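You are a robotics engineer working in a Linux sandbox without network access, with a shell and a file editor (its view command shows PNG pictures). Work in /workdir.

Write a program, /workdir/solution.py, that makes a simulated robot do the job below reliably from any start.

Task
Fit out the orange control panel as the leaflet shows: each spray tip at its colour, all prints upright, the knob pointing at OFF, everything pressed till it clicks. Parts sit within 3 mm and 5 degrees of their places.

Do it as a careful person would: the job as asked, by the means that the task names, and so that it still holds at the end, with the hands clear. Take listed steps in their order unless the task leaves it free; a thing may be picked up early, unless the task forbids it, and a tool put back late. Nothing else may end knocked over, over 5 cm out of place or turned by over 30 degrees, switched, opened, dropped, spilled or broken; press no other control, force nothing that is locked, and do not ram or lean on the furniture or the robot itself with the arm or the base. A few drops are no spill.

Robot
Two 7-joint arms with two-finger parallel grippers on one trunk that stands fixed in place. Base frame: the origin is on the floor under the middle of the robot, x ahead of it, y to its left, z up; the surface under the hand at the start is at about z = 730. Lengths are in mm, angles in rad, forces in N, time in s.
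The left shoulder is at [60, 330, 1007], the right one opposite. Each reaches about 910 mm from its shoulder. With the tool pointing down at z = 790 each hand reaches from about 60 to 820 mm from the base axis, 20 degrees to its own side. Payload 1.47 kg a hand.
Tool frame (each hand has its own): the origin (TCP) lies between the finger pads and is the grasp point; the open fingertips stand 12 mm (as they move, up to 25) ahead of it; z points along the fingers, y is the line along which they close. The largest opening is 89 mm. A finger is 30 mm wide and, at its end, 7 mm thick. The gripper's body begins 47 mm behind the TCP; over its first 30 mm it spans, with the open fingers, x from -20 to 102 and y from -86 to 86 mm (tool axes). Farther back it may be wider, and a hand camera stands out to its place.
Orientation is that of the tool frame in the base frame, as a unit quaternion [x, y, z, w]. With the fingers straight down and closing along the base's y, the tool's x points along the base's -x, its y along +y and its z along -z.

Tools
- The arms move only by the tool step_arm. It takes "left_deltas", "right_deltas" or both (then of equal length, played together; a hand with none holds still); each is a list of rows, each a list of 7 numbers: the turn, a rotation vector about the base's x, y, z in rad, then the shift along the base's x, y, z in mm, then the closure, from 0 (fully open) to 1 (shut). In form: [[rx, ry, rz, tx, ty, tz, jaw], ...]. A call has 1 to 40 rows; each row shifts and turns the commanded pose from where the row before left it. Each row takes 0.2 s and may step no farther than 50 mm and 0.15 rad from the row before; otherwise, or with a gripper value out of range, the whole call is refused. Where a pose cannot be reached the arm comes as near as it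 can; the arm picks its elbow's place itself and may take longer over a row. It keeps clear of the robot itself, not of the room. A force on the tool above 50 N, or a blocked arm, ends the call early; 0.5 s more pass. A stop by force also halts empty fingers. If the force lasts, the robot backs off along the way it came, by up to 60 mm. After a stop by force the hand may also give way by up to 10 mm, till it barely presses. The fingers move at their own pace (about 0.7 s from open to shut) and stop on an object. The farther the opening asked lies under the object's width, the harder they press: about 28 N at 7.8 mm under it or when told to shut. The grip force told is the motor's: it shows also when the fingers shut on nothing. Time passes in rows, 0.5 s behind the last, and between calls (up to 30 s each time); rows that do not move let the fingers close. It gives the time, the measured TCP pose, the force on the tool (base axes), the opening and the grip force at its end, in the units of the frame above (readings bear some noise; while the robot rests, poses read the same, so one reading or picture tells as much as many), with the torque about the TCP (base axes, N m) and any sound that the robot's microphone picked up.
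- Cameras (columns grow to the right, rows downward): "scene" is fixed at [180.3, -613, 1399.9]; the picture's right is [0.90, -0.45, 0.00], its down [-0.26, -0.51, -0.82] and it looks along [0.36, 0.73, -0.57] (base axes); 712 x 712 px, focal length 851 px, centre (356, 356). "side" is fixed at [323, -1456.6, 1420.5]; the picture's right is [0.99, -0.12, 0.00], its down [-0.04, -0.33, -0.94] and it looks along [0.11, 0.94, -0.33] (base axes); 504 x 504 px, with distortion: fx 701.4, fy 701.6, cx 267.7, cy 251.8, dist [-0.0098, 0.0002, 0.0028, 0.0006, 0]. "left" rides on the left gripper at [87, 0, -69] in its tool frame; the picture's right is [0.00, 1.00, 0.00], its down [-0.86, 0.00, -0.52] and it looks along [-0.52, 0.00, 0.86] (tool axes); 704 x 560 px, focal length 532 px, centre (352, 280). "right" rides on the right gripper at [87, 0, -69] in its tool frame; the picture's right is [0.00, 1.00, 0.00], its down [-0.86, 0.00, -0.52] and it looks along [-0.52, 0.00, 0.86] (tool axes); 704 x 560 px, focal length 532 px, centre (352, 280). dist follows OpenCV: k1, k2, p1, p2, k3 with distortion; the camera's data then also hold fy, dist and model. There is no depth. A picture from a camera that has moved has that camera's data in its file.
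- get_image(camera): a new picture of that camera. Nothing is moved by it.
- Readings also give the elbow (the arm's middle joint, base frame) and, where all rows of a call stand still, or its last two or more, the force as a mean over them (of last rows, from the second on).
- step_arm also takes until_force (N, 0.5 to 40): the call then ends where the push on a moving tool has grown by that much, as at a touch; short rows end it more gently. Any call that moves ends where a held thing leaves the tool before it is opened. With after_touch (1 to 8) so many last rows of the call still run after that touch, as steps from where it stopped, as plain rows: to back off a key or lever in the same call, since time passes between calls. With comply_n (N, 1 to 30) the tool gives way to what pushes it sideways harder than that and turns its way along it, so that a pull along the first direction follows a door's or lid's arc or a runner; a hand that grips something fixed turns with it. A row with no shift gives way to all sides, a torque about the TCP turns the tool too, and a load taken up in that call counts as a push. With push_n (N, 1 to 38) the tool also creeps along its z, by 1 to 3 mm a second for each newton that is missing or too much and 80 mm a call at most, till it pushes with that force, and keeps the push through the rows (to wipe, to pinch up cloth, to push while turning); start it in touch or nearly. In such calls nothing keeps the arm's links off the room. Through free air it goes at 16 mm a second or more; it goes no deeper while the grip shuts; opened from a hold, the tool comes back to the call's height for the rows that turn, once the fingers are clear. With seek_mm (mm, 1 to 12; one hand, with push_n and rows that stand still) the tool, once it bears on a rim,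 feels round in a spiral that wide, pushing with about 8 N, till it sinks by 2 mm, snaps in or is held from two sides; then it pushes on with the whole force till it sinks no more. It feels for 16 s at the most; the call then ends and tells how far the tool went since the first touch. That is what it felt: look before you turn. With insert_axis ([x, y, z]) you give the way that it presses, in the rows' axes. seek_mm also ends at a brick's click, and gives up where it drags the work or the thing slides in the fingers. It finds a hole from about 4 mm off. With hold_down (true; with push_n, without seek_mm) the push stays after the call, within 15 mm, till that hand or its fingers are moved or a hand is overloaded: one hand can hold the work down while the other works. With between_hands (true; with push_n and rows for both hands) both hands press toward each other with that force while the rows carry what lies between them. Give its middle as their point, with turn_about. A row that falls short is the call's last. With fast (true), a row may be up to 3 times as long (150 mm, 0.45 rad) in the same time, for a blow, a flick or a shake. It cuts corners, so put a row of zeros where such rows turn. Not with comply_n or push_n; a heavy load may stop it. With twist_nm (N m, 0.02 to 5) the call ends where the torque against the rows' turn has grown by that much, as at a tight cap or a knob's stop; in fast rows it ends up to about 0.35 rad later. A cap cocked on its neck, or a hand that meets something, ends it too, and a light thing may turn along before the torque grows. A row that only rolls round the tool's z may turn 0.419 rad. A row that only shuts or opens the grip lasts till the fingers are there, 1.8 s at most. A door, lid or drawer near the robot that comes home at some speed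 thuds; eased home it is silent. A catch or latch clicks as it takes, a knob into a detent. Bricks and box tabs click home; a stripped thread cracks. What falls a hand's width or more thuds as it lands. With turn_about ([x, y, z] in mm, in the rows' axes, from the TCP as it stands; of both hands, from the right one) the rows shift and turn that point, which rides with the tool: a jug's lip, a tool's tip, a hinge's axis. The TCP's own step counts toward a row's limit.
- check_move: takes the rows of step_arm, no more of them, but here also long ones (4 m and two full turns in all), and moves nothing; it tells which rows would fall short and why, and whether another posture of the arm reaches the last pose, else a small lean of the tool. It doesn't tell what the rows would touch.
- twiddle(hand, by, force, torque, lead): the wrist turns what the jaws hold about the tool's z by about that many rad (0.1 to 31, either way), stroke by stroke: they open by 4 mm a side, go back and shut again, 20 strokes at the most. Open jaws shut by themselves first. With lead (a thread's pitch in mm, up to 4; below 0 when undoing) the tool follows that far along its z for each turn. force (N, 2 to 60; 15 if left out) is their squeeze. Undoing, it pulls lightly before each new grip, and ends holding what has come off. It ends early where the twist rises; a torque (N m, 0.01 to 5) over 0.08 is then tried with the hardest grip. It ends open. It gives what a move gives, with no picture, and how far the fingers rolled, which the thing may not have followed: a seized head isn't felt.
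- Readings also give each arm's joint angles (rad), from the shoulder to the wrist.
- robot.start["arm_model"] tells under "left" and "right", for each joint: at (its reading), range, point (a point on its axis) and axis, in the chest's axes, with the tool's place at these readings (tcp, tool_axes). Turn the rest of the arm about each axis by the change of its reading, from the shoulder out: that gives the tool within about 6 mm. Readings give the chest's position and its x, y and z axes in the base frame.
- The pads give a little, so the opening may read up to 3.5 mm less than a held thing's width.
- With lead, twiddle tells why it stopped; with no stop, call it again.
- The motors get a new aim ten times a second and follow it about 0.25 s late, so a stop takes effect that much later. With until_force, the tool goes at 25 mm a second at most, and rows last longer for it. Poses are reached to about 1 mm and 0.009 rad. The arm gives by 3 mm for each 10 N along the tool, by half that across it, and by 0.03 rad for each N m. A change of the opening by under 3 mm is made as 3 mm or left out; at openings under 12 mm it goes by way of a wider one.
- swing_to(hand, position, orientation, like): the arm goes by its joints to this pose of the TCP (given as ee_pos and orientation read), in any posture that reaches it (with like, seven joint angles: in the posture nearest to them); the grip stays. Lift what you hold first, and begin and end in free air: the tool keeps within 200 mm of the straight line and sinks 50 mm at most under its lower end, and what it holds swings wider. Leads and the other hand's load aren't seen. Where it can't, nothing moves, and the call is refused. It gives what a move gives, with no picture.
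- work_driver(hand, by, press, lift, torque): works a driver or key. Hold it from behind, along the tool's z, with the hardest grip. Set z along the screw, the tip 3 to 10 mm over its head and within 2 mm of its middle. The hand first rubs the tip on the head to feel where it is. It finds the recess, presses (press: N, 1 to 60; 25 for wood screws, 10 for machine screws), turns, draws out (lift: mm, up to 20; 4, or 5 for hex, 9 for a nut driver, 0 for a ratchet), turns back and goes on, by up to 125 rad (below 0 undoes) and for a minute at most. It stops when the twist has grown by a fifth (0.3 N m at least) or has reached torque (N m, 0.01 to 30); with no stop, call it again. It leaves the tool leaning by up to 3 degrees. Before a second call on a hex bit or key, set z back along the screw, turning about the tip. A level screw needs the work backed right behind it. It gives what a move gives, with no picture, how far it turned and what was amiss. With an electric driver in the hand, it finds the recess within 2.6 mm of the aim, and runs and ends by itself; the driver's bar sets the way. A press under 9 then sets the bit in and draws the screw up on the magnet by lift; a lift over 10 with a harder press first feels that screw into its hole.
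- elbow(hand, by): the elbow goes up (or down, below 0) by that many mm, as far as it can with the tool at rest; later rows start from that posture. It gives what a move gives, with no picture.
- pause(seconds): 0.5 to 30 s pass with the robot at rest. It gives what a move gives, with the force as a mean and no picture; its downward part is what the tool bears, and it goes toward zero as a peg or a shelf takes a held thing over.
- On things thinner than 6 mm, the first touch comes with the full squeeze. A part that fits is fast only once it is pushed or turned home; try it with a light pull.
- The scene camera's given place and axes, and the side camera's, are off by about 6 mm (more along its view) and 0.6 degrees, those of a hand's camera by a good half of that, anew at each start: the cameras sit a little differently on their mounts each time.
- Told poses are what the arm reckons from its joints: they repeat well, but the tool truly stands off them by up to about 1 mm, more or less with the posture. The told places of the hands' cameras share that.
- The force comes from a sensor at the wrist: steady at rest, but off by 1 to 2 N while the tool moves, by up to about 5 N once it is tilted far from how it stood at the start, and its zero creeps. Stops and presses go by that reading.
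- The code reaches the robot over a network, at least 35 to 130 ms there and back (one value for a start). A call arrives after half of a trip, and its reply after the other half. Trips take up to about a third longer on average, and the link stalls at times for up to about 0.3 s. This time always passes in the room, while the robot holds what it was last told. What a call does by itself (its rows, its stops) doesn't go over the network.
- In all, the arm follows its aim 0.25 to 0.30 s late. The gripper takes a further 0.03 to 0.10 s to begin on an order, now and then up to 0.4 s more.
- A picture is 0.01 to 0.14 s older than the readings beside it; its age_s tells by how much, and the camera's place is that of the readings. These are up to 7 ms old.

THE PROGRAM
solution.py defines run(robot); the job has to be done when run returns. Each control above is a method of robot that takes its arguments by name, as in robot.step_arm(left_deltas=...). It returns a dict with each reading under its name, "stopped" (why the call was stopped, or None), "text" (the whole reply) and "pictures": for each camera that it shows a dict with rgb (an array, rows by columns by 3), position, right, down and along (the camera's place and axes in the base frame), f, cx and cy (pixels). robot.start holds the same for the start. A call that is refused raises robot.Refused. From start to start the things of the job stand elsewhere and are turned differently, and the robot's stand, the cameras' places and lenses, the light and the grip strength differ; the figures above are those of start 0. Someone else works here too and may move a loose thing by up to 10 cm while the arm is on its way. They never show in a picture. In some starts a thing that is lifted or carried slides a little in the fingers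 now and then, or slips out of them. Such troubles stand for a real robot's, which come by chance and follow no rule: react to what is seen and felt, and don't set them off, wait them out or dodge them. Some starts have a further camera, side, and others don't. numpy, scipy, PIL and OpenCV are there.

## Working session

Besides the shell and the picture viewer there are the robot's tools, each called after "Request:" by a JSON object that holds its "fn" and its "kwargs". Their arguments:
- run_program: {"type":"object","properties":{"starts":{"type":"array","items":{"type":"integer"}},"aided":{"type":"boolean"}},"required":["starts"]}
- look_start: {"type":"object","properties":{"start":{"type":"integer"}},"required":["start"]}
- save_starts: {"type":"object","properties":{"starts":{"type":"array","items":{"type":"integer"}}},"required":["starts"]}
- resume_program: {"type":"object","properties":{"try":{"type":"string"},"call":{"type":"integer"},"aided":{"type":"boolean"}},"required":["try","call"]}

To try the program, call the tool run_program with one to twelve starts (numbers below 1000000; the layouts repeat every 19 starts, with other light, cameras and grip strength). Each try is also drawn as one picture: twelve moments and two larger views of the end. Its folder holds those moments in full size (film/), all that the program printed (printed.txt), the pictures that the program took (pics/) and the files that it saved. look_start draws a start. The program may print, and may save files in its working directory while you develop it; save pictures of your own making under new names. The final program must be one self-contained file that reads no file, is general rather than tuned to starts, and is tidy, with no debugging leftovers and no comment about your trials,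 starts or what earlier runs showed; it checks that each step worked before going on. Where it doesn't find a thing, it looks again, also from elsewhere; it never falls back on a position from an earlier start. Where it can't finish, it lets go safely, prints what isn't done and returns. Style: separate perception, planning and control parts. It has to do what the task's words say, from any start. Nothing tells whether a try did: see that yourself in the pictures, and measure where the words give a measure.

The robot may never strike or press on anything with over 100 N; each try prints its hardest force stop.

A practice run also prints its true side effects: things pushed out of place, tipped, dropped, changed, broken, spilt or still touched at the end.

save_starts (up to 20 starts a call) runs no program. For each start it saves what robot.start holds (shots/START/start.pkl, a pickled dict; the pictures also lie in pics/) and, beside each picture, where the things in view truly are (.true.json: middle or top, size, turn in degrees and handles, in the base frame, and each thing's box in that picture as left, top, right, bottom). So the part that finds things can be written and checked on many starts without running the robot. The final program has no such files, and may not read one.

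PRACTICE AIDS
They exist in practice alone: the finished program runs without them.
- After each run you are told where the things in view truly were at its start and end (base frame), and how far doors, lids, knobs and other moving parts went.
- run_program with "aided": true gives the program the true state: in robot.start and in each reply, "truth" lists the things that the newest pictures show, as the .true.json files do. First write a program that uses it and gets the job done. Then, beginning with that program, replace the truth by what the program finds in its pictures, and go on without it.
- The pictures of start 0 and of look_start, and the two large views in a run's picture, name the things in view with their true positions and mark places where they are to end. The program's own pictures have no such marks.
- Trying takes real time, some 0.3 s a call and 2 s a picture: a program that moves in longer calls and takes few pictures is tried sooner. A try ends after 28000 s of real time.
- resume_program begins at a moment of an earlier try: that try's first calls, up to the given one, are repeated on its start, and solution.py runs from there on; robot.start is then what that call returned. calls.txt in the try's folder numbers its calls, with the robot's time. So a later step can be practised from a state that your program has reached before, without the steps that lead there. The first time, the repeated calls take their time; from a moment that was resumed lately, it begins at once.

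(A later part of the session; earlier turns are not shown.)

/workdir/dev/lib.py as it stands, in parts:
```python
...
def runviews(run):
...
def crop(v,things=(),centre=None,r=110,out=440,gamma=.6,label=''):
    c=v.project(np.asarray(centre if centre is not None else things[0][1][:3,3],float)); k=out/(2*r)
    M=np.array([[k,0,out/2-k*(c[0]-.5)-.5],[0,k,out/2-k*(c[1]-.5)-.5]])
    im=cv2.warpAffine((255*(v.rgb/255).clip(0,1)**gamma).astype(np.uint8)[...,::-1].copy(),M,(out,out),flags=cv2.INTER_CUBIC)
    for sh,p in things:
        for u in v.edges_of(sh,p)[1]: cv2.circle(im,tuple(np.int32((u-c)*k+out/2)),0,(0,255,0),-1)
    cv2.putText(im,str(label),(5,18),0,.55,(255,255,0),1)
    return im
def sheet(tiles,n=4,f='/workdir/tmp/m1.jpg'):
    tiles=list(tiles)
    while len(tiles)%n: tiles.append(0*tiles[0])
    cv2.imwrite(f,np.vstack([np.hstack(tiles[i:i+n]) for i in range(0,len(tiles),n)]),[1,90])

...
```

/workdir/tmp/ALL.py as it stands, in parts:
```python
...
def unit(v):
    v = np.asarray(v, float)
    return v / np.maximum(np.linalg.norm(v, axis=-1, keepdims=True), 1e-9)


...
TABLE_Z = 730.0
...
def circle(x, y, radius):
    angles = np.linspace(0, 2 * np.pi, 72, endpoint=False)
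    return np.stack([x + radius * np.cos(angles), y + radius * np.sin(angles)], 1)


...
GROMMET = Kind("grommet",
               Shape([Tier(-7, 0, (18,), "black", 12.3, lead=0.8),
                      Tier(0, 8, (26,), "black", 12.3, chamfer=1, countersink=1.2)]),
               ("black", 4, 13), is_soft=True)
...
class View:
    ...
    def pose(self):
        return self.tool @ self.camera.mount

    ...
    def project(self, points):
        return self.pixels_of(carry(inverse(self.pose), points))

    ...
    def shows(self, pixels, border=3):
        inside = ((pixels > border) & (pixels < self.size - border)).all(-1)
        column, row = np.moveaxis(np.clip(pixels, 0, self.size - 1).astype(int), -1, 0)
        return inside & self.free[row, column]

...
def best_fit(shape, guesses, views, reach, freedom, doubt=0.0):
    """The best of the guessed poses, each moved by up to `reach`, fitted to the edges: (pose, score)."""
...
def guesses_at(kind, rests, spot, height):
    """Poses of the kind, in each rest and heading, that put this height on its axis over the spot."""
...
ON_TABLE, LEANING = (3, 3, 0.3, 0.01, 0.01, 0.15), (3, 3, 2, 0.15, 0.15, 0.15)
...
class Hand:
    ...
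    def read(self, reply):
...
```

```bash
cd /workdir && for d in runs/01[6-9]* runs/02[0-5]*; do echo "$d: $(grep -h SETBACK $d/notes.txt 2>/dev/null | cut -c1-90 | tr '\n' ';')"; done; df -h /workdir | tail -1; du -sh runs
```

```text
runs/016_start0: 
runs/017_start0: 
runs/018_start0: 840 SETBACK the left hand met something on its way down;922 SETBACK the left hand met something on its way down;1004 SETBACK the left hand met something on its way down;
runs/019_start0: 
runs/020_start1: 403 SETBACK the gauge doesn't go home;538 SETBACK the gauge isn't where it was;690 SETBACK no part can be brought to the gauge at (-102, -34) on the panel;823 SETBACK no part can be brought to the gauge at (-102, -34) on the panel;956 SETBACK no part can be brought to the gauge at (-102, -34) on the panel;1097 SETBACK the gauge isn't where it was;1224 SETBACK no part can be brought to the gauge at (-102, -34) on the panel;1352 SETBACK no part can be brought to the gauge at (-102, -34) on the panel;1425 SETBACK the right arm can't swing there: it found no way there; nothing moved;1579 SETBACK the gauge isn't where it was;1720 SETBACK the gauge isn't where it was;1849 SETBACK no part can be brought to the gauge at (-102, -34) on the panel;1977 SETBACK no part can be brought to the gauge at (-102, -34) on the panel;2105 SETBACK no part can be brought to the gauge at (-102, -34) on the panel;2233 SETBACK no part can be brought to the gauge at (-102, -34) on the panel;2371 SETBACK the gauge isn't where it was;
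runs/020_start2: 801 SETBACK the right hand met something on its way down;
runs/020_start3: 
runs/020_start4: 292 SETBACK the grommet doesn't go home;421 SETBACK no part can be brought to the grommet at (104, 40) on the panel;486 SETBACK no part can be brought to the grommet at (104, 40) on the panel;552 SETBACK no part can be brought to the grommet at (104, 40) on the panel;618 SETBACK no part can be brought to the grommet at (104, 40) on the panel;684 SETBACK no part can be brought to the grommet at (104, 40) on the panel;813 SETBACK no part can be brought to the grommet at (104, 40) on the panel;941 SETBACK no part can be brought to the grommet at (104, 40) on the panel;1006 SETBACK no part can be brought to the grommet at (104, 40) on the panel;1072 SETBACK no part can be brought to the grommet at (104, 40) on the panel;1138 SETBACK no part can be brought to the grommet at (104, 40) on the panel;1204 SETBACK no part can be brought to the grommet at (104, 40) on the panel;1270 SETBACK no part can be brought to the grommet at (104, 40) on the panel;1336 SETBACK no part can be brought to the grommet at (104, 40) on the panel;1465 SETBACK no part can be brought to the grommet at (104, 40) on the panel;1593 SETBACK no part can be brought to the grommet at (104, 40) on the panel;
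runs/021_start1: 
runs/022_start1: 862 SETBACK the left arm can't swing there: it found no way there; nothing moved;
runs/023_start1: 
runs/024_start24: 399 SETBACK the gauge slipped out of the fingers;587 SETBACK the left hand fell short;588 SETBACK the left arm has no clear way;588 SETBACK the left arm has no clear way;588 SETBACK the left arm has no clear way;588 SETBACK the left arm has no clear way;588 SETBACK the left arm has no clear way;588 SETBACK the left arm has no clear way;592 SETBACK the left hand fell short;
runs/024_start25: 
runs/024_start26: 
runs/024_start27: 108 SETBACK the panel isn't where it was;399 SETBACK the grommet isn't where it was;
runs/024_start28: 181 SETBACK the grommet isn't where it was;964 SETBACK no part can be brought to the green tip at (0, 40) on the panel;1026 SETBACK no part can be brought to the green tip at (0, 40) on the panel;1092 SETBACK no part can be brought to the green tip at (0, 40) on the panel;1158 SETBACK no part can be brought to the green tip at (0, 40) on the panel;1224 SETBACK no part can be brought to the green tip at (0, 40) on the panel;1290 SETBACK no part can be brought to the green tip at (0, 40) on the panel;1356 SETBACK no part can be brought to the green tip at (0, 40) on the panel;1422 SETBACK no part can be brought to the green tip at (0, 40) on the panel;1488 SETBACK no part can be brought to the green tip at (0, 40) on the panel;
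runs/024_start29: 74 SETBACK the grommet isn't where it was;
runs/025_start28: 1005 SETBACK Setback('no part can be brought to the green tip at (0, 40) on the panel') ;1068 SETBACK Setback('no part can be brought to the green tip at (0, 40) on the panel') ;1134 SETBACK Setback('no part can be brought to the green tip at (0, 40) on the panel') ;
/dev/vda        252G  4.7G   77G   6% /
3.1G	runs
```

```bash
cd /workdir && for s in 3 9; do echo "#### $s"; grep -n "==\|SETBACK\|DROP\|stock" runs/026_start$s/notes.txt | cut -c1-330 | head -40; done
```

```text
#### 3
6:66 stock [('grommet', 0.81, [384.0, -23.0, 738.0]), ('grommet', 0.8, [495.0, 80.0, 738.0]), ('gauge', 0.79, [469.0, 17.0, 744.0]), ('grommet', 0.69, [730.0, 20.0, 737.0]), ('white tip', 0.68, [541.0, -86.0, 750.0]), ('grommet', 0.63, [533.0, 409.0, 737.0]), ('grommet', 0.62, [727.0, 200.0, 738.0]), ('red tip', 0.6, [629.0, -84
7:66 == grommet [384.2 -23.0 737.6] up0 [('left', 0, (1.2))]
11:87 DROP over [650.7 205.5 900.4]
13:88 SETBACK Setback('the grommet slipped out of the fingers') 
15:154 stock [('grommet', 0.8, [495.0, 80.0, 738.0]), ('gauge', 0.79, [469.0, 17.0, 744.0]), ('grommet', 0.69, [730.0, 20.0, 737.0]), ('white tip', 0.68, [541.0, -86.0, 750.0]), ('grommet', 0.63, [533.0, 409.0, 737.0]), ('grommet', 0.62, [727.0, 200.0, 738.0]), ('red tip', 0.6, [629.0, -84.0, 751.0]), ('meter', 0.6, [483.0, 249.
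16:154 == grommet [494.8 80.2 737.3] up0 [('left', 0, (1.3))]
22:176 SETBACK Setback('the grommet lies badly in the fingers') 
26:249 stock [('grommet', 1.0, [410.0, 99.0, 738.0]), ('gauge', 0.79, [470.0, 18.0, 744.0]), ('grommet', 0.69, [730.0, 20.0, 737.0]), ('white tip', 0.68, [541.0, -86.0, 750.0]), ('grommet', 0.63, [533.0, 409.0, 737.0]), ('grommet', 0.62, [727.0, 200.0, 738.0]), ('red tip', 0.6, [629.0, -84.0, 751.0]), ('meter', 0.6, [483.0, 249.
27:249 == grommet [410.4 99.1 737.0] up0 [('left', 0, (1.3))]
33:267 SETBACK Setback('the grommet lies badly in the fingers') 
37:340 stock [('grommet', 1.0, [411.0, 100.0, 738.0]), ('gauge', 0.79, [470.0, 18.0, 744.0]), ('grommet', 0.69, [730.0, 20.0, 737.0]), ('white tip', 0.68, [541.0, -86.0, 750.0]), ('grommet', 0.63, [533.0, 409.0, 737.0]), ('grommet', 0.62, [727.0, 200.0, 738.0]), ('red tip', 0.6, [629.0, -84.0, 751.0]), ('meter', 0.6, [483.0, 249
38:340 == grommet [410.6 99.7 737.0] up0 [('left', 0, (1.3))]
44:362 SETBACK Setback('the grommet lies badly in the fingers') 
48:435 stock [('grommet', 1.0, [410.0, 100.0, 738.0]), ('gauge', 0.79, [470.0, 18.0, 744.0]), ('grommet', 0.69, [730.0, 20.0, 737.0]), ('white tip', 0.68, [541.0, -86.0, 750.0]), ('grommet', 0.63, [533.0, 409.0, 737.0]), ('grommet', 0.62, [727.0, 200.0, 738.0]), ('red tip', 0.6, [629.0, -84.0, 751.0]), ('meter', 0.6, [483.0, 249
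49:435 == grommet [410.0 99.6 737.0] up0 [('left', 0, (1.4))]
52:442 SETBACK Setback("the grommet isn't where it was") 
54:509 stock [('gauge', 0.79, [470.0, 18.0, 744.0]), ('grommet', 0.69, [730.0, 20.0, 737.0]), ('white tip', 0.68, [541.0, -86.0, 750.0]), ('grommet', 0.63, [533.0, 409.0, 737.0]), ('grommet', 0.62, [727.0, 200.0, 738.0]), ('red tip', 0.6, [629.0, -84.0, 751.0]), ('meter', 0.6, [483.0, 249.0, 743.0]), ('indicator', 0.59, [384.0, 
55:509 == grommet [472.4 95.1 737.5] up0 [('left', 0, (1.3))]
61:528 SETBACK Setback('the grommet lies badly in the fingers') 
#### 9
6:65 stock [('grommet', 0.8, [521.0, -12.0, 738.0]), ('gauge', 0.78, [421.0, -68.0, 744.0]), ('grommet', 0.76, [534.0, 110.0, 737.0]), ('grommet', 0.72, [772.0, 258.0, 738.0]), ('grommet', 0.68, [529.0, 316.0, 738.0]), ('grommet', 0.67, [687.0, 325.0, 738.0]), ('meter', 0.61, [435.0, 69.0, 742.0]), ('rocker', 0.6, [434.0, 264.0,
7:65 == grommet [520.5 -12.2 737.8] up0 [('left', 0, (1.2))]
11:86 DROP over [697.5 234.0 900.8]
13:87 SETBACK Setback('the grommet slipped out of the fingers') 
15:153 stock [('gauge', 0.78, [421.0, -68.0, 744.0]), ('grommet', 0.76, [534.0, 110.0, 737.0]), ('grommet', 0.72, [772.0, 258.0, 738.0]), ('grommet', 0.68, [529.0, 316.0, 738.0]), ('grommet', 0.67, [687.0, 325.0, 738.0]), ('meter', 0.61, [435.0, 69.0, 742.0]), ('rocker', 0.6, [434.0, 264.0, 744.0]), ('indicator', 0.55, [375.0, 3
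16:153 == grommet [533.5 110.2 736.8] up0 [('left', 0, (1.2))]
22:171 SETBACK Setback('the grommet lies badly in the fingers') 
26:244 stock [('grommet', 1.0, [335.0, 55.0, 738.0]), ('gauge', 0.78, [421.0, -68.0, 744.0]), ('grommet', 0.72, [772.0, 258.0, 738.0]), ('grommet', 0.68, [529.0, 316.0, 738.0]), ('grommet', 0.67, [687.0, 325.0, 738.0]), ('meter', 0.61, [435.0, 69.0, 742.0]), ('rocker', 0.6, [434.0, 264.0, 744.0]), ('indicator', 0.55, [375.0, 302
27:244 == grommet [334.9 55.0 737.0] up0 [('left', 0, (1.3))]
33:262 SETBACK Setback('the grommet lies badly in the fingers') 
37:335 stock [('grommet', 1.0, [335.0, 55.0, 738.0]), ('gauge', 0.78, [421.0, -68.0, 744.0]), ('grommet', 0.72, [772.0, 258.0, 738.0]), ('grommet', 0.68, [529.0, 316.0, 738.0]), ('grommet', 0.67, [687.0, 325.0, 738.0]), ('meter', 0.61, [435.0, 69.0, 742.0]), ('rocker', 0.6, [434.0, 264.0, 744.0]), ('indicator', 0.55, [375.0, 302
38:335 == grommet [334.9 55.1 737.0] up0 [('left', 0, (1.3))]
44:357 SETBACK Setback('the grommet lies badly in the fingers') 
48:430 stock [('grommet', 1.0, [336.0, 55.0, 738.0]), ('gauge', 0.78, [421.0, -68.0, 744.0]), ('grommet', 0.72, [772.0, 258.0, 738.0]), ('grommet', 0.68, [529.0, 316.0, 738.0]), ('grommet', 0.67, [687.0, 325.0, 738.0]), ('meter', 0.61, [435.0, 69.0, 742.0]), ('rocker', 0.6, [434.0, 264.0, 744.0]), ('indicator', 0.55, [375.0, 302
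49:430 == grommet [335.5 55.2 737.0] up0 [('left', 0, (1.3))]
55:451 SETBACK Setback('the grommet lies badly in the fingers') 
59:524 stock [('grommet', 1.0, [336.0, 55.0, 738.0]), ('gauge', 0.78, [421.0, -68.0, 744.0]), ('grommet', 0.72, [772.0, 258.0, 738.0]), ('grommet', 0.68, [529.0, 316.0, 738.0]), ('grommet', 0.67, [687.0, 325.0, 738.0]), ('meter', 0.61, [435.0, 69.0, 742.0]), ('rocker', 0.6, [434.0, 264.0, 744.0]), ('indicator', 0.55, [375.0, 302
60:524 == grommet [335.5 55.0 737.0] up0 [('left', 0, (1.4))]
66:546 SETBACK Setback('the grommet lies badly in the fingers') 
```

```bash
cd /workdir && awk '$1>=370 && $1<=600' runs/024_start24/notes.txt | cut -c1-200; sed -n '385,402p' runs/024_start24/calls.txt | cut -c1-200
```

```text
375 top [0.4 0.1 1.2|-0.0 -0.1 0.2] [-0.1 0.3 0.0]
376    7 [0.9 -0.1 1.0|-0.1 -0.2 0.2] [-2.3 1.1 5.6]
377    17 [1.5 -0.2 0.9|-0.2 -0.6 0.2] [-4.3 1.7 14.7]
378 HEARD snap
378    21 [0.8 -0.2 0.0|-0.2 -0.7 0.2] [-5.2 2.0 20.3]
379 == gauge [594.3 300.4 746.1] [('left', 0, (1.2))]
383 seen 0.64 [0.0 0.2 -0.1|0.4 0.1 114.9]
384 == gauge [594.3 300.6 746.0] [('left', 0, (1.3))]
388 seen 0.71 [0.5 -0.3 -0.2|-0.4 0.0 -0.0]
391 seen 0.68 [-0.1 0.3 0.3|0.1 -0.3 -0.1]
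397 grip 50.10 50 27.50 [-0.5 0.6 0.4] [0.1 -0.2 0.2|-0.1 0.3 -0.0]
399 STOPPED stopped in row 4 (left hand): the held thing left the tool; the commanded pose is now the measured one
399 SETBACK the gauge slipped out of the fingers
448 slab 0.76 [722.0 111.7 763.6] -86.77
524 stock [('black tip', 0.65, [635.0, -85.0, 752.0]), ('rocker', 0.62, [471.0, -29.0, 745.0]), ('knob', 0.57, [587.0, 217.0, 740.0]), ('indicator', 0.56, [433.0, 328.0, 741.0]), ('red tip', 0.55, [67
524 == gauge [621.0 258.3 754.9] [('left', 90, (1.4)), ('left', -33, (1.8)), ('left', 0, (1.2))]
529 seen 0.45 [3.4 -1.1 2.8|-0.3 18.4 6.2]
530 == gauge [624.5 257.2 757.6] [('left', 125, (1.8)), ('left', -33, (1.8)), ('left', 0, (1.2))]
534 seen 0.45 [1.4 0.5 0.0|0.2 0.2 0.7]
537 seen 0.66 [-2.8 -0.1 0.7|0.4 5.7 3.6]
546 grip 50.10 50 26.10 [-0.2 0.7 0.1] [0.3 0.4 -0.1|-0.1 -0.1 0.1]
554 in hand 0.61 [-0.2 0.4 -1.3|1.0 -5.0 -0.3] 50.10
556 down [-0.4 -1.5 3.4|-0.0 -0.2 -0.2] True
558 == gauge [424.6 53.5 755.0] [('left', -33, (1.8)), ('left', 0, (1.2))]
563 seen 0.75 [3.4 6.1 -2.6|-11.0 11.0 -1.5]
564 == gauge [428.0 59.6 752.4] [('left', 48, (1.5)), ('left', 0, (1.2))]
569 seen 0.40 [0.6 1.1 1.1|-0.2 0.2 -0.1]
572 seen 0.29 [-0.1 -0.2 0.9|0.4 -0.0 1.1]
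580 grip 50.10 50 25.00 [0.0 -0.0 -0.1] [-0.0 -0.3 -0.2|0.2 -0.3 -0.1]
586 in hand 0.67 [-0.1 0.2 -0.2|-115.9 0.4 106.8] 50.10
587 SETBACK the left hand fell short
588 SETBACK the left arm has no clear way
588 SETBACK the left arm has no clear way
588 SETBACK the left arm has no clear way
588 SETBACK the left arm has no clear way
588 SETBACK the left arm has no clear way
588 SETBACK the left arm has no clear way
591 in hand 0.74 [0.1 0.0 0.1|0.0 1.4 -0.3] 50.10
592 SETBACK the left hand fell short
385 628.4 s step_arm
386 635.1 s swing_to
387 636.1 s step_arm
388 636.2 s get_image
389 640.5 s step_arm
390 641.6 s step_arm
391 641.7 s get_image
392 643.9 s step_arm
393 645.1 s step_arm
394 646.1 s step_arm
395 647.8 s step_arm
396 649.0 s step_arm
397 650.1 s step_arm
398 651.6 s step_arm
399 652.9 s step_arm
400 654.4 s step_arm
401 655.5 s swing_to
402 656.6 s step_arm
```

```bash
cd /workdir && awk '$1>=560 && $1<=1070' runs/026_start0/notes.txt | cut -c1-170 | head -90
```

```text
566 panel 0.74 [0.3 0.3 -0.2|0.0 -0.0 -0.1]
568 top [0.5 -0.4 1.4|0.1 0.3 0.1] [-0.6 -0.3 0.3]
569    7 [0.8 -0.6 1.3|0.0 0.1 0.1] [-2.3 0.4 5.5]
570    17 [1.7 -0.7 1.0|-0.1 -0.4 0.1] [-2.8 0.4 13.5]
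571 HEARD snap
571    21 [1.3 -0.5 0.0|-0.1 -0.4 0.1] [-4.2 1.7 20.4]
572 == grommet [328.6 311.5 737.3] up0 [('left', -12, (1.6))]
576 seen 0.71 [0.6 0.4 -0.1|0.0 -0.0 -0.0]
579 seen 0.78 [0.2 0.1 0.1|0.1 -0.0 -0.0]
587 grip 19.60 26 10.90 [-0.7 0.2 0.1] [0.2 -0.4 0.1|-0.0 -0.2 0.1]
590 DROP lift [327.1 309.6 851.5]
591 HEARD thud
591 SETBACK Setback('the grommet slipped out of the fingers') 
638 slab 0.81 [622.3 118.1 764.2] -89.91
655 stock [('gauge', 0.74, [474.0, 122.0, 744.0]), ('grommet', 0.67, [723.0, 90.0, 737.0]), ('knob', 0.57, [486.0, 201.0, 740.0]), ('red tip', 0.57, [629.0, -85.0, 750.0]
655 == grommet [723.0 89.6 736.8] up0 [('left', 12, (1.6))]
659 seen 0.59 [-0.4 -0.3 0.1|0.0 0.2 -0.0]
662 seen 0.50 [-0.4 0.1 0.1|0.1 0.0 -0.0]
669 grip 19.10 26 11.80 [-0.6 -0.1 2.3] [0.4 -0.3 1.1|0.1 0.2 0.0]
674 in hand 0.54 [-0.1 -0.2 0.0|0.0 -0.1 -0.1] 19.10
674 panel 0.69 [-0.5 0.6 0.2|-0.0 -0.1 0.0]
677 in hand 0.55 [0.4 -0.0 -0.3|-0.1 0.1 -0.0] 19.10
677 panel 0.61 [-0.1 -0.0 0.3|0.0 -0.1 0.1]
680 in hand 0.57 [0.2 0.0 -0.3|0.0 -0.0 -0.0] 25.50
680 panel 0.58 [0.2 0.2 -0.2|0.0 -0.0 -0.0]
689 hover [0.2 -0.7 7.9|0.2 0.0 0.4]
690 touch [0.2 -1.2 5.3|0.2 0.1 0.4] [-0.9 0.2 0.0] True
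691 push [1.4 -1.4 5.4|-0.1 -0.2 0.3] [-2.6 0.7 5.4]
692 seek [1.4 3.3 1.2|0.1 0.0 1.0] [-0.6 -0.3 7.8]
699 panel 0.74 [2.2 3.5 -0.3|-0.1 -0.1 -0.4]
702 top [0.6 0.1 1.3|-0.0 0.1 0.1] [-0.6 0.1 0.3]
703    7 [1.1 -0.2 1.3|-0.0 0.0 0.1] [-2.3 0.8 5.5]
704    17 [1.2 -0.3 1.2|-0.2 -0.3 0.1] [-4.8 1.9 14.3]
705 HEARD snap
705    21 [1.9 -0.6 0.2|-0.3 -0.4 0.1] [-5.8 2.4 20.0]
706 == grommet [472.8 445.1 736.9] up0 [('left', -24, (2.1))]
710 seen 0.56 [-0.1 -2.8 -0.1|-0.4 -0.0 -0.0]
713 seen 0.57 [-0.5 3.9 1.2|-179.4 9.2 -0.2]
714 == grommet [472.2 446.1 738.0] up180 [('left', -125, (3.8)), ('right', 55, (2.7)), ('left', 0, (1.2))]
719 seen 0.60 [-0.1 -0.6 -0.0|0.1 0.0 0.0]
722 seen 0.62 [-0.3 -0.2 0.1|0.1 -0.1 -0.0]
729 grip 19.60 26 10.70 [-0.9 -0.1 -0.7] [0.3 0.2 0.2|-0.3 -0.2 -0.1]
732 DROP lift [474.2 434.4 843.1]
733 HEARD thud
733 SETBACK Setback('the grommet slipped out of the fingers') 
780 slab 0.79 [625.1 120.6 764.0] -90.17
797 stock [('gauge', 0.74, [474.0, 122.0, 744.0]), ('knob', 0.57, [486.0, 201.0, 740.0]), ('red tip', 0.57, [629.0, -85.0, 750.0]), ('meter', 0.56, [471.0, 13.0, 743.0]),
797 == grommet [471.2 459.4 736.8] up0 [('left', 48, (2.3))]
801 seen 0.65 [-0.4 0.7 0.0|-0.0 -0.0 -0.0]
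804 seen 0.59 [-0.1 -1.1 0.0|0.2 0.2 0.0]
812 grip 19.60 26 10.20 [-0.9 0.0 -0.6] [-0.9 0.0 0.6|-0.2 -0.1 -0.1]
817 in hand 0.44 [0.4 -0.2 0.6|0.1 1.5 -0.1] 19.60
817 panel 0.74 [-0.3 1.1 0.0|0.0 0.0 -0.0]
820 in hand 0.39 [0.1 0.1 0.0|0.1 0.8 -0.1] 19.60
820 panel 0.74 [0.1 0.3 0.1|0.0 0.0 -0.1]
823 in hand 0.41 [0.3 -0.0 0.4|-0.0 0.7 -0.0] 24.80
823 panel 0.78 [-0.3 -0.2 0.2|-0.0 -0.0 0.1]
832 hover [-0.0 -0.9 8.2|0.4 -0.0 0.2]
833 touch [-0.0 -0.8 7.7|0.4 -0.0 0.2] [0.3 -0.1 0.2] True
834 seek [0.1 -5.8 6.9|0.1 -0.6 -0.5] [0.0 -0.2 7.8]
835 seek [-0.1 -10.4 6.7|-0.1 -0.6 -0.6] [0.3 -0.1 8.0]
836 seek [-0.9 -14.8 6.8|-0.0 -0.5 -0.7] [0.3 -0.2 8.0]
837 seek [-0.5 -18.4 6.6|-0.3 -0.5 -0.6] [0.4 -0.0 8.1]
840 in hand 0.42 [0.6 0.1 0.6|-0.0 1.4 -0.0] 24.80
840 panel 0.72 [13.9 -20.7 0.1|0.0 0.0 0.7]
843 in hand 0.33 [-0.0 -0.0 0.0|0.0 -0.1 -0.0] 24.80
843 panel 0.77 [0.1 -0.1 0.0|0.0 0.0 0.0]
849 hover [0.1 0.1 8.6|0.0 -0.1 -0.2]
850 touch [0.2 -0.7 6.8|0.0 -0.1 -0.2] [0.4 -0.3 0.4] True
851 seek [1.7 -4.2 6.4|0.1 -1.1 0.6] [0.1 -0.1 7.9]
852 seek [1.9 -7.7 6.4|-0.6 -1.0 -0.5] [0.4 -0.1 8.0]
853 seek [1.4 -12.6 6.6|0.0 -0.9 -0.7] [0.2 -0.1 8.0]
854 SETBACK Setback("the grommet didn't go in") 
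858 in hand 0.41 [0.2 0.1 0.2|-0.0 0.2 -0.0] 24.40
860 down [0.5 0.1 0.6|0.1 -0.2 -0.4] True
912 slab 0.75 [650.6 84.0 764.0] -88.20
929 stock [('grommet', 1.0, [396.0, 70.0, 738.0]), ('gauge', 0.74, [474.0, 122.0, 744.0]), ('knob', 0.57, [486.0, 201.0, 740.0]), ('red tip', 0.57, [629.0, -85.0, 750.0])
929 == grommet [395.5 70.1 737.0] up0 [('left', 12, (1.4))]
933 seen 0.70 [3.0 1.9 0.0|-0.1 0.1 0.0]
936 seen 0.39 [-0.2 0.3 -0.1|-0.0 0.0 0.0]
942 grip 19.10 26 12.50 [-0.2 -0.1 -0.2] [-0.1 -0.0 -0.1|0.2 -0.1 -0.2]
947 in hand 0.30 [0.5 -0.4 0.3|-0.0 1.3 0.1] 19.10
947 panel 0.71 [-0.6 0.6 0.4|0.0 -0.1 -0.1]
950 in hand 0.35 [-0.1 -0.3 0.1|0.0 0.6 -0.0] 19.10
950 panel 0.73 [0.3 -0.2 0.2|-0.0 -0.0 -0.1]
953 in hand 0.29 [0.1 0.1 0.2|0.0 0.7 -0.0] 25.50
953 panel 0.76 [0.0 -0.1 -0.0|0.0 -0.0 -0.0]
962 hover [0.6 0.6 9.1|0.2 0.1 -0.1]
963 touch [0.5 0.7 7.0|0.2 0.1 -0.1] [-0.3 0.0 0.5] True
964 seek [0.8 -2.8 6.4|0.2 -0.3 -0.0] [-0.5 0.3 7.7]
```

```bash
cd /workdir && cat > tmp/g1.py <<'E'
exec(open('/workdir/dev/lib.py').read())
get=runviews('026_start0')
print([c for c in get.calls if 590<c<1070])
def test(spot,calls,kind=GROMMET):
    V=[(c,get(c)) for c in calls]
    V=[(c,v) for c,v in V if v.shows(v.project(np.array([spot]))+circle(0,0,25)[::9]).all() and (spot-v.pose[:3,3])@v.pose[:3,2]>0]
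    tiles=[]
    for c,v in V:
        r=[]
        for rest in (kind.standing,kind.inverted):
            g=guesses_at(kind,[rest],np.r_[spot[:2],TABLE_Z],kind.shape.middle)
            p,s=best_fit(kind.shape,g,[v],8,ON_TABLE); r.append((p,s))
        w=v.pose[:3,3]-spot
        print(c,'dist %.0f slant %.0f'%(np.linalg.norm(w),np.degrees(np.arccos(unit(w)[2]))),[(p[:2,3].round(1),round(s,2)) for p,s in r])
        tiles.append(crop(v,[],spot,r=int(28*v.focal/np.linalg.norm(w)),out=240,gamma=.45,label=c))
    return tiles
T=test(np.array([471.2,459.4,737]),[c for c in get.calls if 733<c<810])
T+=test(np.array([472.2,446.1,737]),[c for c in get.calls if 591<c<725])
T+=test(np.array([397,71,737]),[c for c in get.calls if 862<c<940])[:8]
sheet(T,6)
E
python3 tmp/g1.py
```

```text
[596, 599, 603, 606, 609, 612, 615, 618, 623, 626, 629, 632, 635, 638, 643, 646, 649, 652, 655, 659, 662, 674, 677, 680, 699, 710, 713, 719, 722, 741, 745, 748, 751, 754, 757, 760, 765, 768, 771, 774, 777, 780, 785, 788, 791, 794, 797, 801, 804, 817, 820, 823, 840, 843, 858, 867, 870, 873, 877, 880, 883, 886, 889, 892, 897, 900, 903, 906, 909, 912, 917, 920, 923, 926, 929, 933, 936, 947, 950, 953, 969, 972, 989, 997, 1000, 1003, 1007, 1010, 1013, 1016, 1019, 1022, 1027, 1030, 1033, 1036, 1039, 1042, 1047, 1050, 1053, 1058, 1061]
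741 dist 307 slant 40 [(array([470.3, 455.6]), 0.27), (array([470.2, 459.9]), 0.31)]
757 dist 356 slant 16 [(array([471.4, 459.5]), 0.65), (array([470.2, 460.2]), 0.59)]
760 dist 361 slant 19 [(array([469. , 459.7]), 0.65), (array([470.5, 460.4]), 0.55)]
801 dist 244 slant 1 [(array([470.8, 460.1]), 0.61), (array([470.6, 459.8]), 0.51)]
804 dist 174 slant 1 [(array([470.1, 459.3]), 0.54), (array([470.5, 459.6]), 0.57)]
615 dist 354 slant 15 [(array([472.9, 445. ]), 0.7), (array([471.6, 445.5]), 0.62)]
618 dist 359 slant 18 [(array([469.7, 445.7]), 0.61), (array([471.5, 446.6]), 0.57)]
710 dist 197 slant 33 [(array([473.2, 442.5]), 0.52), (array([472.1, 445.7]), 0.65)]
713 dist 146 slant 49 [(array([472.9, 440.3]), 0.28), (array([472.2, 445.9]), 0.53)]
719 dist 241 slant 5 [(array([472.2, 445.5]), 0.61), (array([472.1, 445.5]), 0.56)]
722 dist 170 slant 7 [(array([472.4, 444.9]), 0.51), (array([471.8, 445.3]), 0.6)]
867 dist 296 slant 27 [(array([393.5,  70.5]), 0.46), (array([396.2,  70.6]), 0.52)]
870 dist 294 slant 21 [(array([396.1,  68.8]), 0.67), (array([396.1,  70.7]), 0.71)]
873 dist 289 slant 33 [(array([396.5,  76.4]), 0.73), (array([396.3,  70.5]), 0.83)]
877 dist 378 slant 25 [(array([396.6,  72.9]), 0.74), (array([397. ,  70.2]), 0.81)]
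912 dist 337 slant 8 [(array([396.9,  69.5]), 0.78), (array([397.2,  69.6]), 0.72)]
933 dist 232 slant 18 [(array([398.5,  72. ]), 0.65), (array([396.1,  70.5]), 0.66)]
936 dist 167 slant 26 [(array([398.7,  71.4]), 0.34), (array([395.8,  70.3]), 0.4)]
```

View /workdir/tmp/m1.jpg

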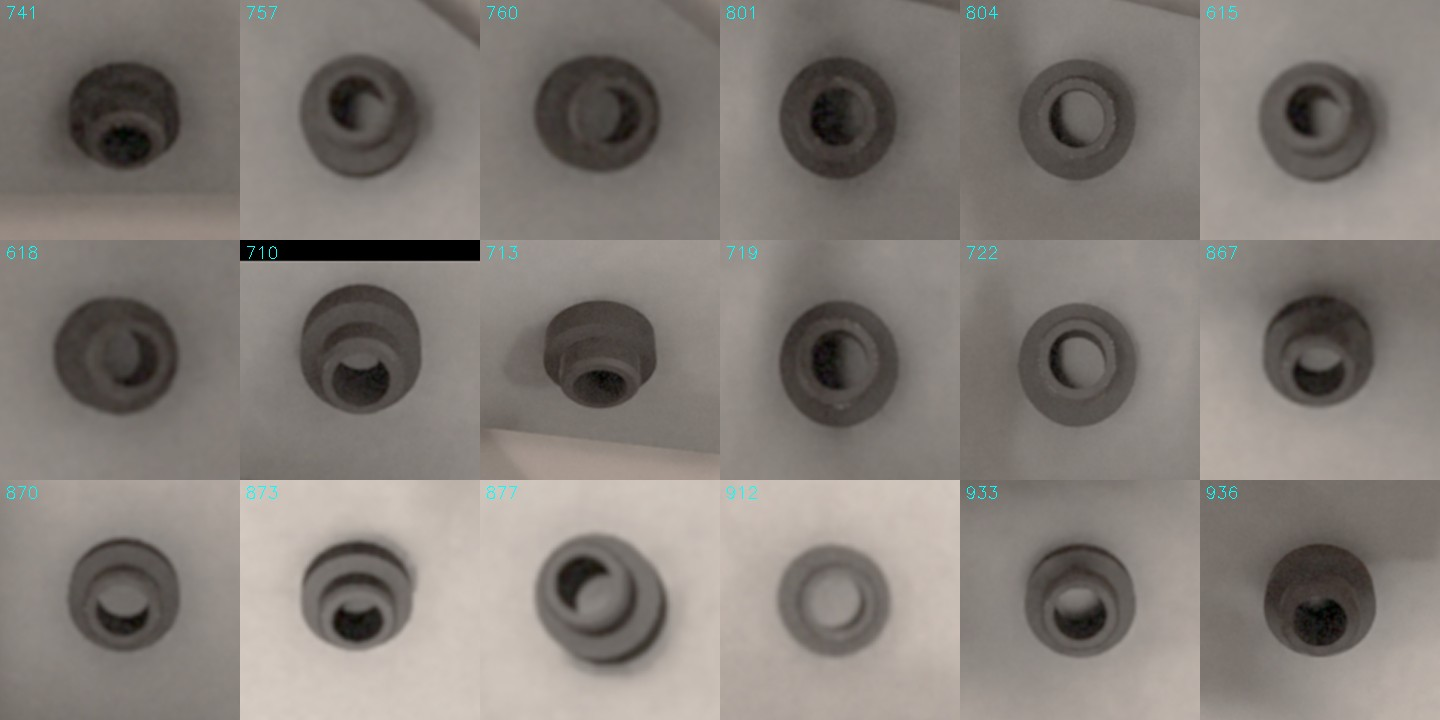

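```bash
cd /workdir && grep -n "==\|SETBACK\|DROP\|stock\|seen\|grip" runs/026_start5/notes.txt | awk -F: '{ $1=""; print }' | awk '$1>1500' | cut -c1-260 | head -90
```

```text
 1620 stock [('black tip', 0.64, [635.0, -85.0, 751.0]), ('green tip', 0.5, [772.0, -112.0, 741.0]), ('yellow tip', 0.48, [379.0, -83.0, 741.0]), ('white tip', 0.48, [589.0, -51.0, 744.0]), ('red tip', 0.23, [801.0, 226.0, 778.0])] []
 1620 == black tip [635.2 -85.3 751.7] up0 [('left', 24, (1.4))]
 1625 seen 0.59 [0.3 0.1 -0.0|-0.1 -0.1 0.0]
 1628 seen 0.54 [-0.1 -0.3 0.1|0.0 -0.1 -0.0]
 1636 grip 21.40 21.90 25.50 [-2.2 -0.1 4.5] [0.1 0.9 0.9|-0.0 -0.0 -0.1]
 1639 DROP lift [629.8 -82.0 878.2]
 1640 SETBACK Setback('the black tip slipped out of the fingers') 
 1761 stock [('green tip', 0.5, [772.0, -112.0, 741.0]), ('yellow tip', 0.48, [379.0, -83.0, 741.0]), ('white tip', 0.48, [589.0, -51.0, 744.0]), ('black tip', 0.26, [600.0, -194.0, 745.0]), ('red tip', 0.18, [799.0, 212.0, 777.0])] []
 1761 == yellow tip [379.9 -82.8 740.9] up90 [('left', 55, (2.5))]
 1766 seen 0.62 [-0.2 -0.6 -0.1|-0.1 -0.5 -0.3]
 1769 seen 0.67 [-0.3 0.0 0.5|0.0 0.0 0.0]
 1777 grip 21.80 21.90 26.80 [-0.7 -0.3 0.3] [-0.5 0.0 0.0|0.1 -0.4 0.1]
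 1780 DROP lift [395.5 -87.3 842.5]
 1781 SETBACK Setback('the yellow tip slipped out of the fingers') 
 1903 stock [('green tip', 0.5, [772.0, -112.0, 741.0]), ('white tip', 0.48, [589.0, -51.0, 744.0]), ('black tip', 0.26, [600.0, -194.0, 745.0]), ('yellow tip', 0.53, [426.0, -94.0, 742.0]), ('red tip', 0.21, [800.0, 219.0, 776.0])] []
 1903 == yellow tip [425.4 -93.8 741.8] up90 [('left', -35, (2.3))]
 1908 seen 0.58 [0.8 -0.3 -0.0|-0.0 -0.1 0.8]
 1911 seen 0.64 [-0.4 0.2 -0.1|-0.1 -0.4 -0.5]
 1917 grip 21.40 21.90 26.00 [-0.8 -0.3 0.3] [0.3 0.1 0.2|0.1 0.3 -0.1]
 1956 == white tip [588.7 -50.1 744.0] up103 [('left', -45, (2.9))]
 1963 seen 0.58 [0.1 1.0 -3.4|9.0 1.8 0.6]
 1964 == white tip [588.8 -49.0 740.6] up94 [('left', -35, (2.8))]
 1968 seen 0.55 [-0.1 -0.1 0.0|-0.1 0.0 0.5]
 1971 seen 0.58 [-0.0 -0.3 -0.0|-0.6 -0.1 -0.7]
 1981 grip 21.80 21.90 27.20 [-0.4 -0.1 0.3] [-0.3 0.4 0.6|-0.2 -0.2 -0.0]
 1984 DROP lift [587.1 -29.5 847.0]
 1985 SETBACK Setback('the white tip slipped out of the fingers') 
 2107 stock [('green tip', 0.5, [772.0, -112.0, 741.0]), ('white tip', 0.46, [583.0, 1.0, 741.0]), ('black tip', 0.27, [599.0, -197.0, 746.0]), ('red tip', 0.23, [799.0, 219.0, 777.0])] []
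 2107 == white tip [583.5 0.2 741.4] up90 [('right', 55, (2.3))]
 2111 seen 0.41 [-1.3 -1.1 -0.1|-0.3 -0.0 -0.8]
 2114 seen 0.50 [0.4 -0.3 0.3|-0.1 -0.0 0.3]
 2124 grip 21.80 21.90 26.80 [-0.1 -0.1 -0.2] [0.1 0.4 -0.4|-0.1 -0.1 0.1]
 2168 == green tip [772.7 -112.9 740.7] up90 [('right', 'E0_33', (1.8)), ('left', -35, (2.2))]
 2173 seen 0.52 [0.1 1.0 0.0|-0.1 -0.0 3.6]
 2176 seen 0.67 [-0.4 -0.4 0.1|0.0 0.0 -0.4]
 2185 grip 32.80 33.00 25.90 [0.2 0.1 -0.4] [-0.0 -0.6 0.1|0.2 -0.1 -0.1]
 2188 DROP lift [767.0 -114.5 871.4]
 2189 SETBACK Setback('the green tip slipped out of the fingers') 
 2242 stock [('black tip', 0.27, [599.0, -197.0, 746.0]), ('red tip', 0.23, [799.0, 219.0, 777.0]), ('green tip', 0.4, [735.0, -47.0, 746.0])] []
 2242 == red tip [799.0 219.3 777.2] up112 [('left', -90, (1.6)), ('left', -35, (2.2))]
 2246 seen 0.30 [-11.5 4.9 0.0|8.7 -87.5 127.6]
 2247 == red tip [787.5 224.2 777.2] up112 [('left', 'E90_22', (2.1)), ('left', -35, (2.2))]
 2251 seen 0.32 [0.6 5.4 0.0|-0.3 -0.1 -0.8]
 2254 seen 0.30 [-9.5 -4.7 0.1|8.6 67.7 -22.8]
 2255 == black tip [599.4 -197.2 745.6] up167 [('right', 160, (1.4)), ('left', -125, (2.7)), ('left', -35, (2.2))]
 2260 seen 0.34 [4.2 4.4 -0.0|0.7 0.1 0.2]
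 2263 seen 0.28 [-0.4 4.2 -0.0|9.5 7.3 3.0]
 2264 == black tip [603.2 -188.5 745.6] up167 [('right', 145, (2.7)), ('right', -35, (2.2))]
 2268 seen 0.42 [-7.1 2.2 -0.0|-14.6 -7.4 -1.9]
 2269 == black tip [596.0 -186.4 745.6] up167 [('right', 145, (3.0)), ('right', -35, (2.2))]
 2273 seen 0.45 [6.7 -9.1 -1.8|3.1 12.6 0.4]
 2274 == black tip [602.7 -195.5 743.7] up180 [('left', -125, (3.1)), ('left', -35, (2.2))]
 2279 seen 0.28 [-1.7 -0.0 -0.0|-0.0 -0.1 0.0]
 2282 seen 0.26 [-2.5 2.2 1.6|5.8 -8.8 -0.4]
 2283 == black tip [598.5 -193.3 745.4] up169 [('right', 145, (3.1)), ('right', -35, (2.2))]
 2288 seen 0.38 [-0.4 5.9 -0.0|-11.0 -0.3 -1.7]
 2289 == black tip [598.1 -187.4 745.3] up169 [('right', 145, (3.5)), ('right', -35, (2.2))]
 2294 seen 0.35 [-6.4 -16.8 -1.6|5.3 9.1 0.4]
 2295 == black tip [591.7 -204.2 743.7] up180 [('left', -125, (3.1)), ('left', -35, (2.2))]
 2300 seen 0.38 [-0.6 7.0 2.4|-4.5 11.1 -0.4]
 2301 == black tip [591.1 -197.2 746.1] up168 [('left', -110, (2.1)), ('left', -35, (2.2))]
 2305 seen 0.28 [1.3 -1.7 0.0|-6.2 -6.3 2.1]
 2306 == black tip [592.4 -198.9 746.1] up168 [('right', 145, (3.0)), ('right', -35, (2.2))]
 2311 seen 0.28 [-3.1 -6.1 -0.0|1.3 -11.2 2.0]
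 2312 == black tip [589.2 -204.9 746.1] up168 [('left', -125, (3.5)), ('left', -35, (2.2))]
 2317 seen 0.33 [5.4 13.3 0.0|20.9 2.6 2.3]
 2318 == black tip [594.7 -191.6 746.1] up168 [('right', 145, (2.7)), ('right', -35, (2.2))]
 2323 seen 0.35 [0.0 5.2 -0.0|-15.2 -7.5 -1.7]
 2324 == black tip [594.7 -186.4 746.1] up168 [('right', 145, (3.0)), ('right', -35, (2.2))]
 2328 seen 0.44 [8.3 -11.5 -1.8|3.8 11.9 0.4]
 2329 == black tip [603.0 -197.8 744.3] up180 [('left', -125, (3.0)), ('left', -35, (2.2))]
 2334 seen 0.29 [-1.8 1.6 0.0|0.0 0.0 -0.0]
 2337 seen 0.28 [-9.3 3.3 2.3|8.4 8.0 0.5]
 2338 == black tip [591.8 -193.0 746.6] up168 [('right', -110, (2.1)), ('right', -35, (2.2))]
 2343 seen 0.36 [4.0 1.2 -0.0|-0.7 -17.0 -2.1]
 2344 == black tip [595.8 -191.8 746.6] up168 [('right', 145, (2.7)), ('right', -35, (2.2))]
 2349 seen 0.41 [1.3 5.8 -0.0|-14.9 -0.5 -2.5]
 2350 == black tip [597.1 -186.0 746.6] up168 [('right', 145, (3.1)), ('right', -35, (2.2))]
 2355 seen 0.32 [-1.3 -19.4 0.0|7.2 -2.8 1.4]
 2356 == black tip [595.9 -205.4 746.6] up168 [('right', 145, (3.0)), ('right', -35, (2.2))]
 2360 seen 0.36 [8.2 6.1 -0.0|-10.6 17.5 -4.1]
 2361 == black tip [604.0 -199.3 746.6] up168 [('right', 145, (2.9)), ('right', -35, (2.2))]
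 2365 seen 0.33 [-17.7 8.6 -0.0|20.6 -13.6 -1.9]
 2366 == black tip [586.4 -190.7 746.6] up168 [('right', 145, (2.7)), ('right', -35, (2.2))]
 2370 seen 0.42 [11.4 3.8 0.0|-19.8 1.6 -2.7]
 2371 == black tip [597.7 -186.9 746.6] up168 [('right', 145, (2.8)), ('right', -35, (2.2))]
 2376 seen 0.29 [-10.5 -17.9 -0.0|10.4 18.7 -0.7]
 2377 == black tip [587.3 -204.8 746.6] up168 [('left', -110, (1.9)), ('left', -35, (2.2))]
 2382 seen 0.33 [7.2 13.1 -0.0|12.2 -14.4 -4.3]
 2383 == black tip [594.4 -191.7 746.6] up167 [('left', -125, (2.6)), ('left', -35, (2.2))]
```

```bash
cd /workdir && cat > tmp/g2.py <<'E'
exec(open('/workdir/dev/lib.py').read())
get=runviews('026_start5')
def near(spot,calls,r,n):
    V=[(c,get(c)) for c in calls]
    V=[(c,v) for c,v in V if v.shows(v.project(np.array([spot]))+circle(0,0,25)[::9]).all() and (spot-v.pose[:3,3])@v.pose[:3,2]>0]
    return [crop(v,[],spot,r=int(r*v.focal/np.linalg.norm(v.pose[:3,3]-spot)),out=360,gamma=.6,label=c) for c,v in V[:n]]
T=near(np.array([757,181,775]),[c for c in get.calls if 1640<c<1765],70,4)
T+=near(np.array([657,-156,746]),[c for c in get.calls if 1640<c<1765],80,8)
sheet(T,4)
E
python3 tmp/g2.py
```

```text
(no output)
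```

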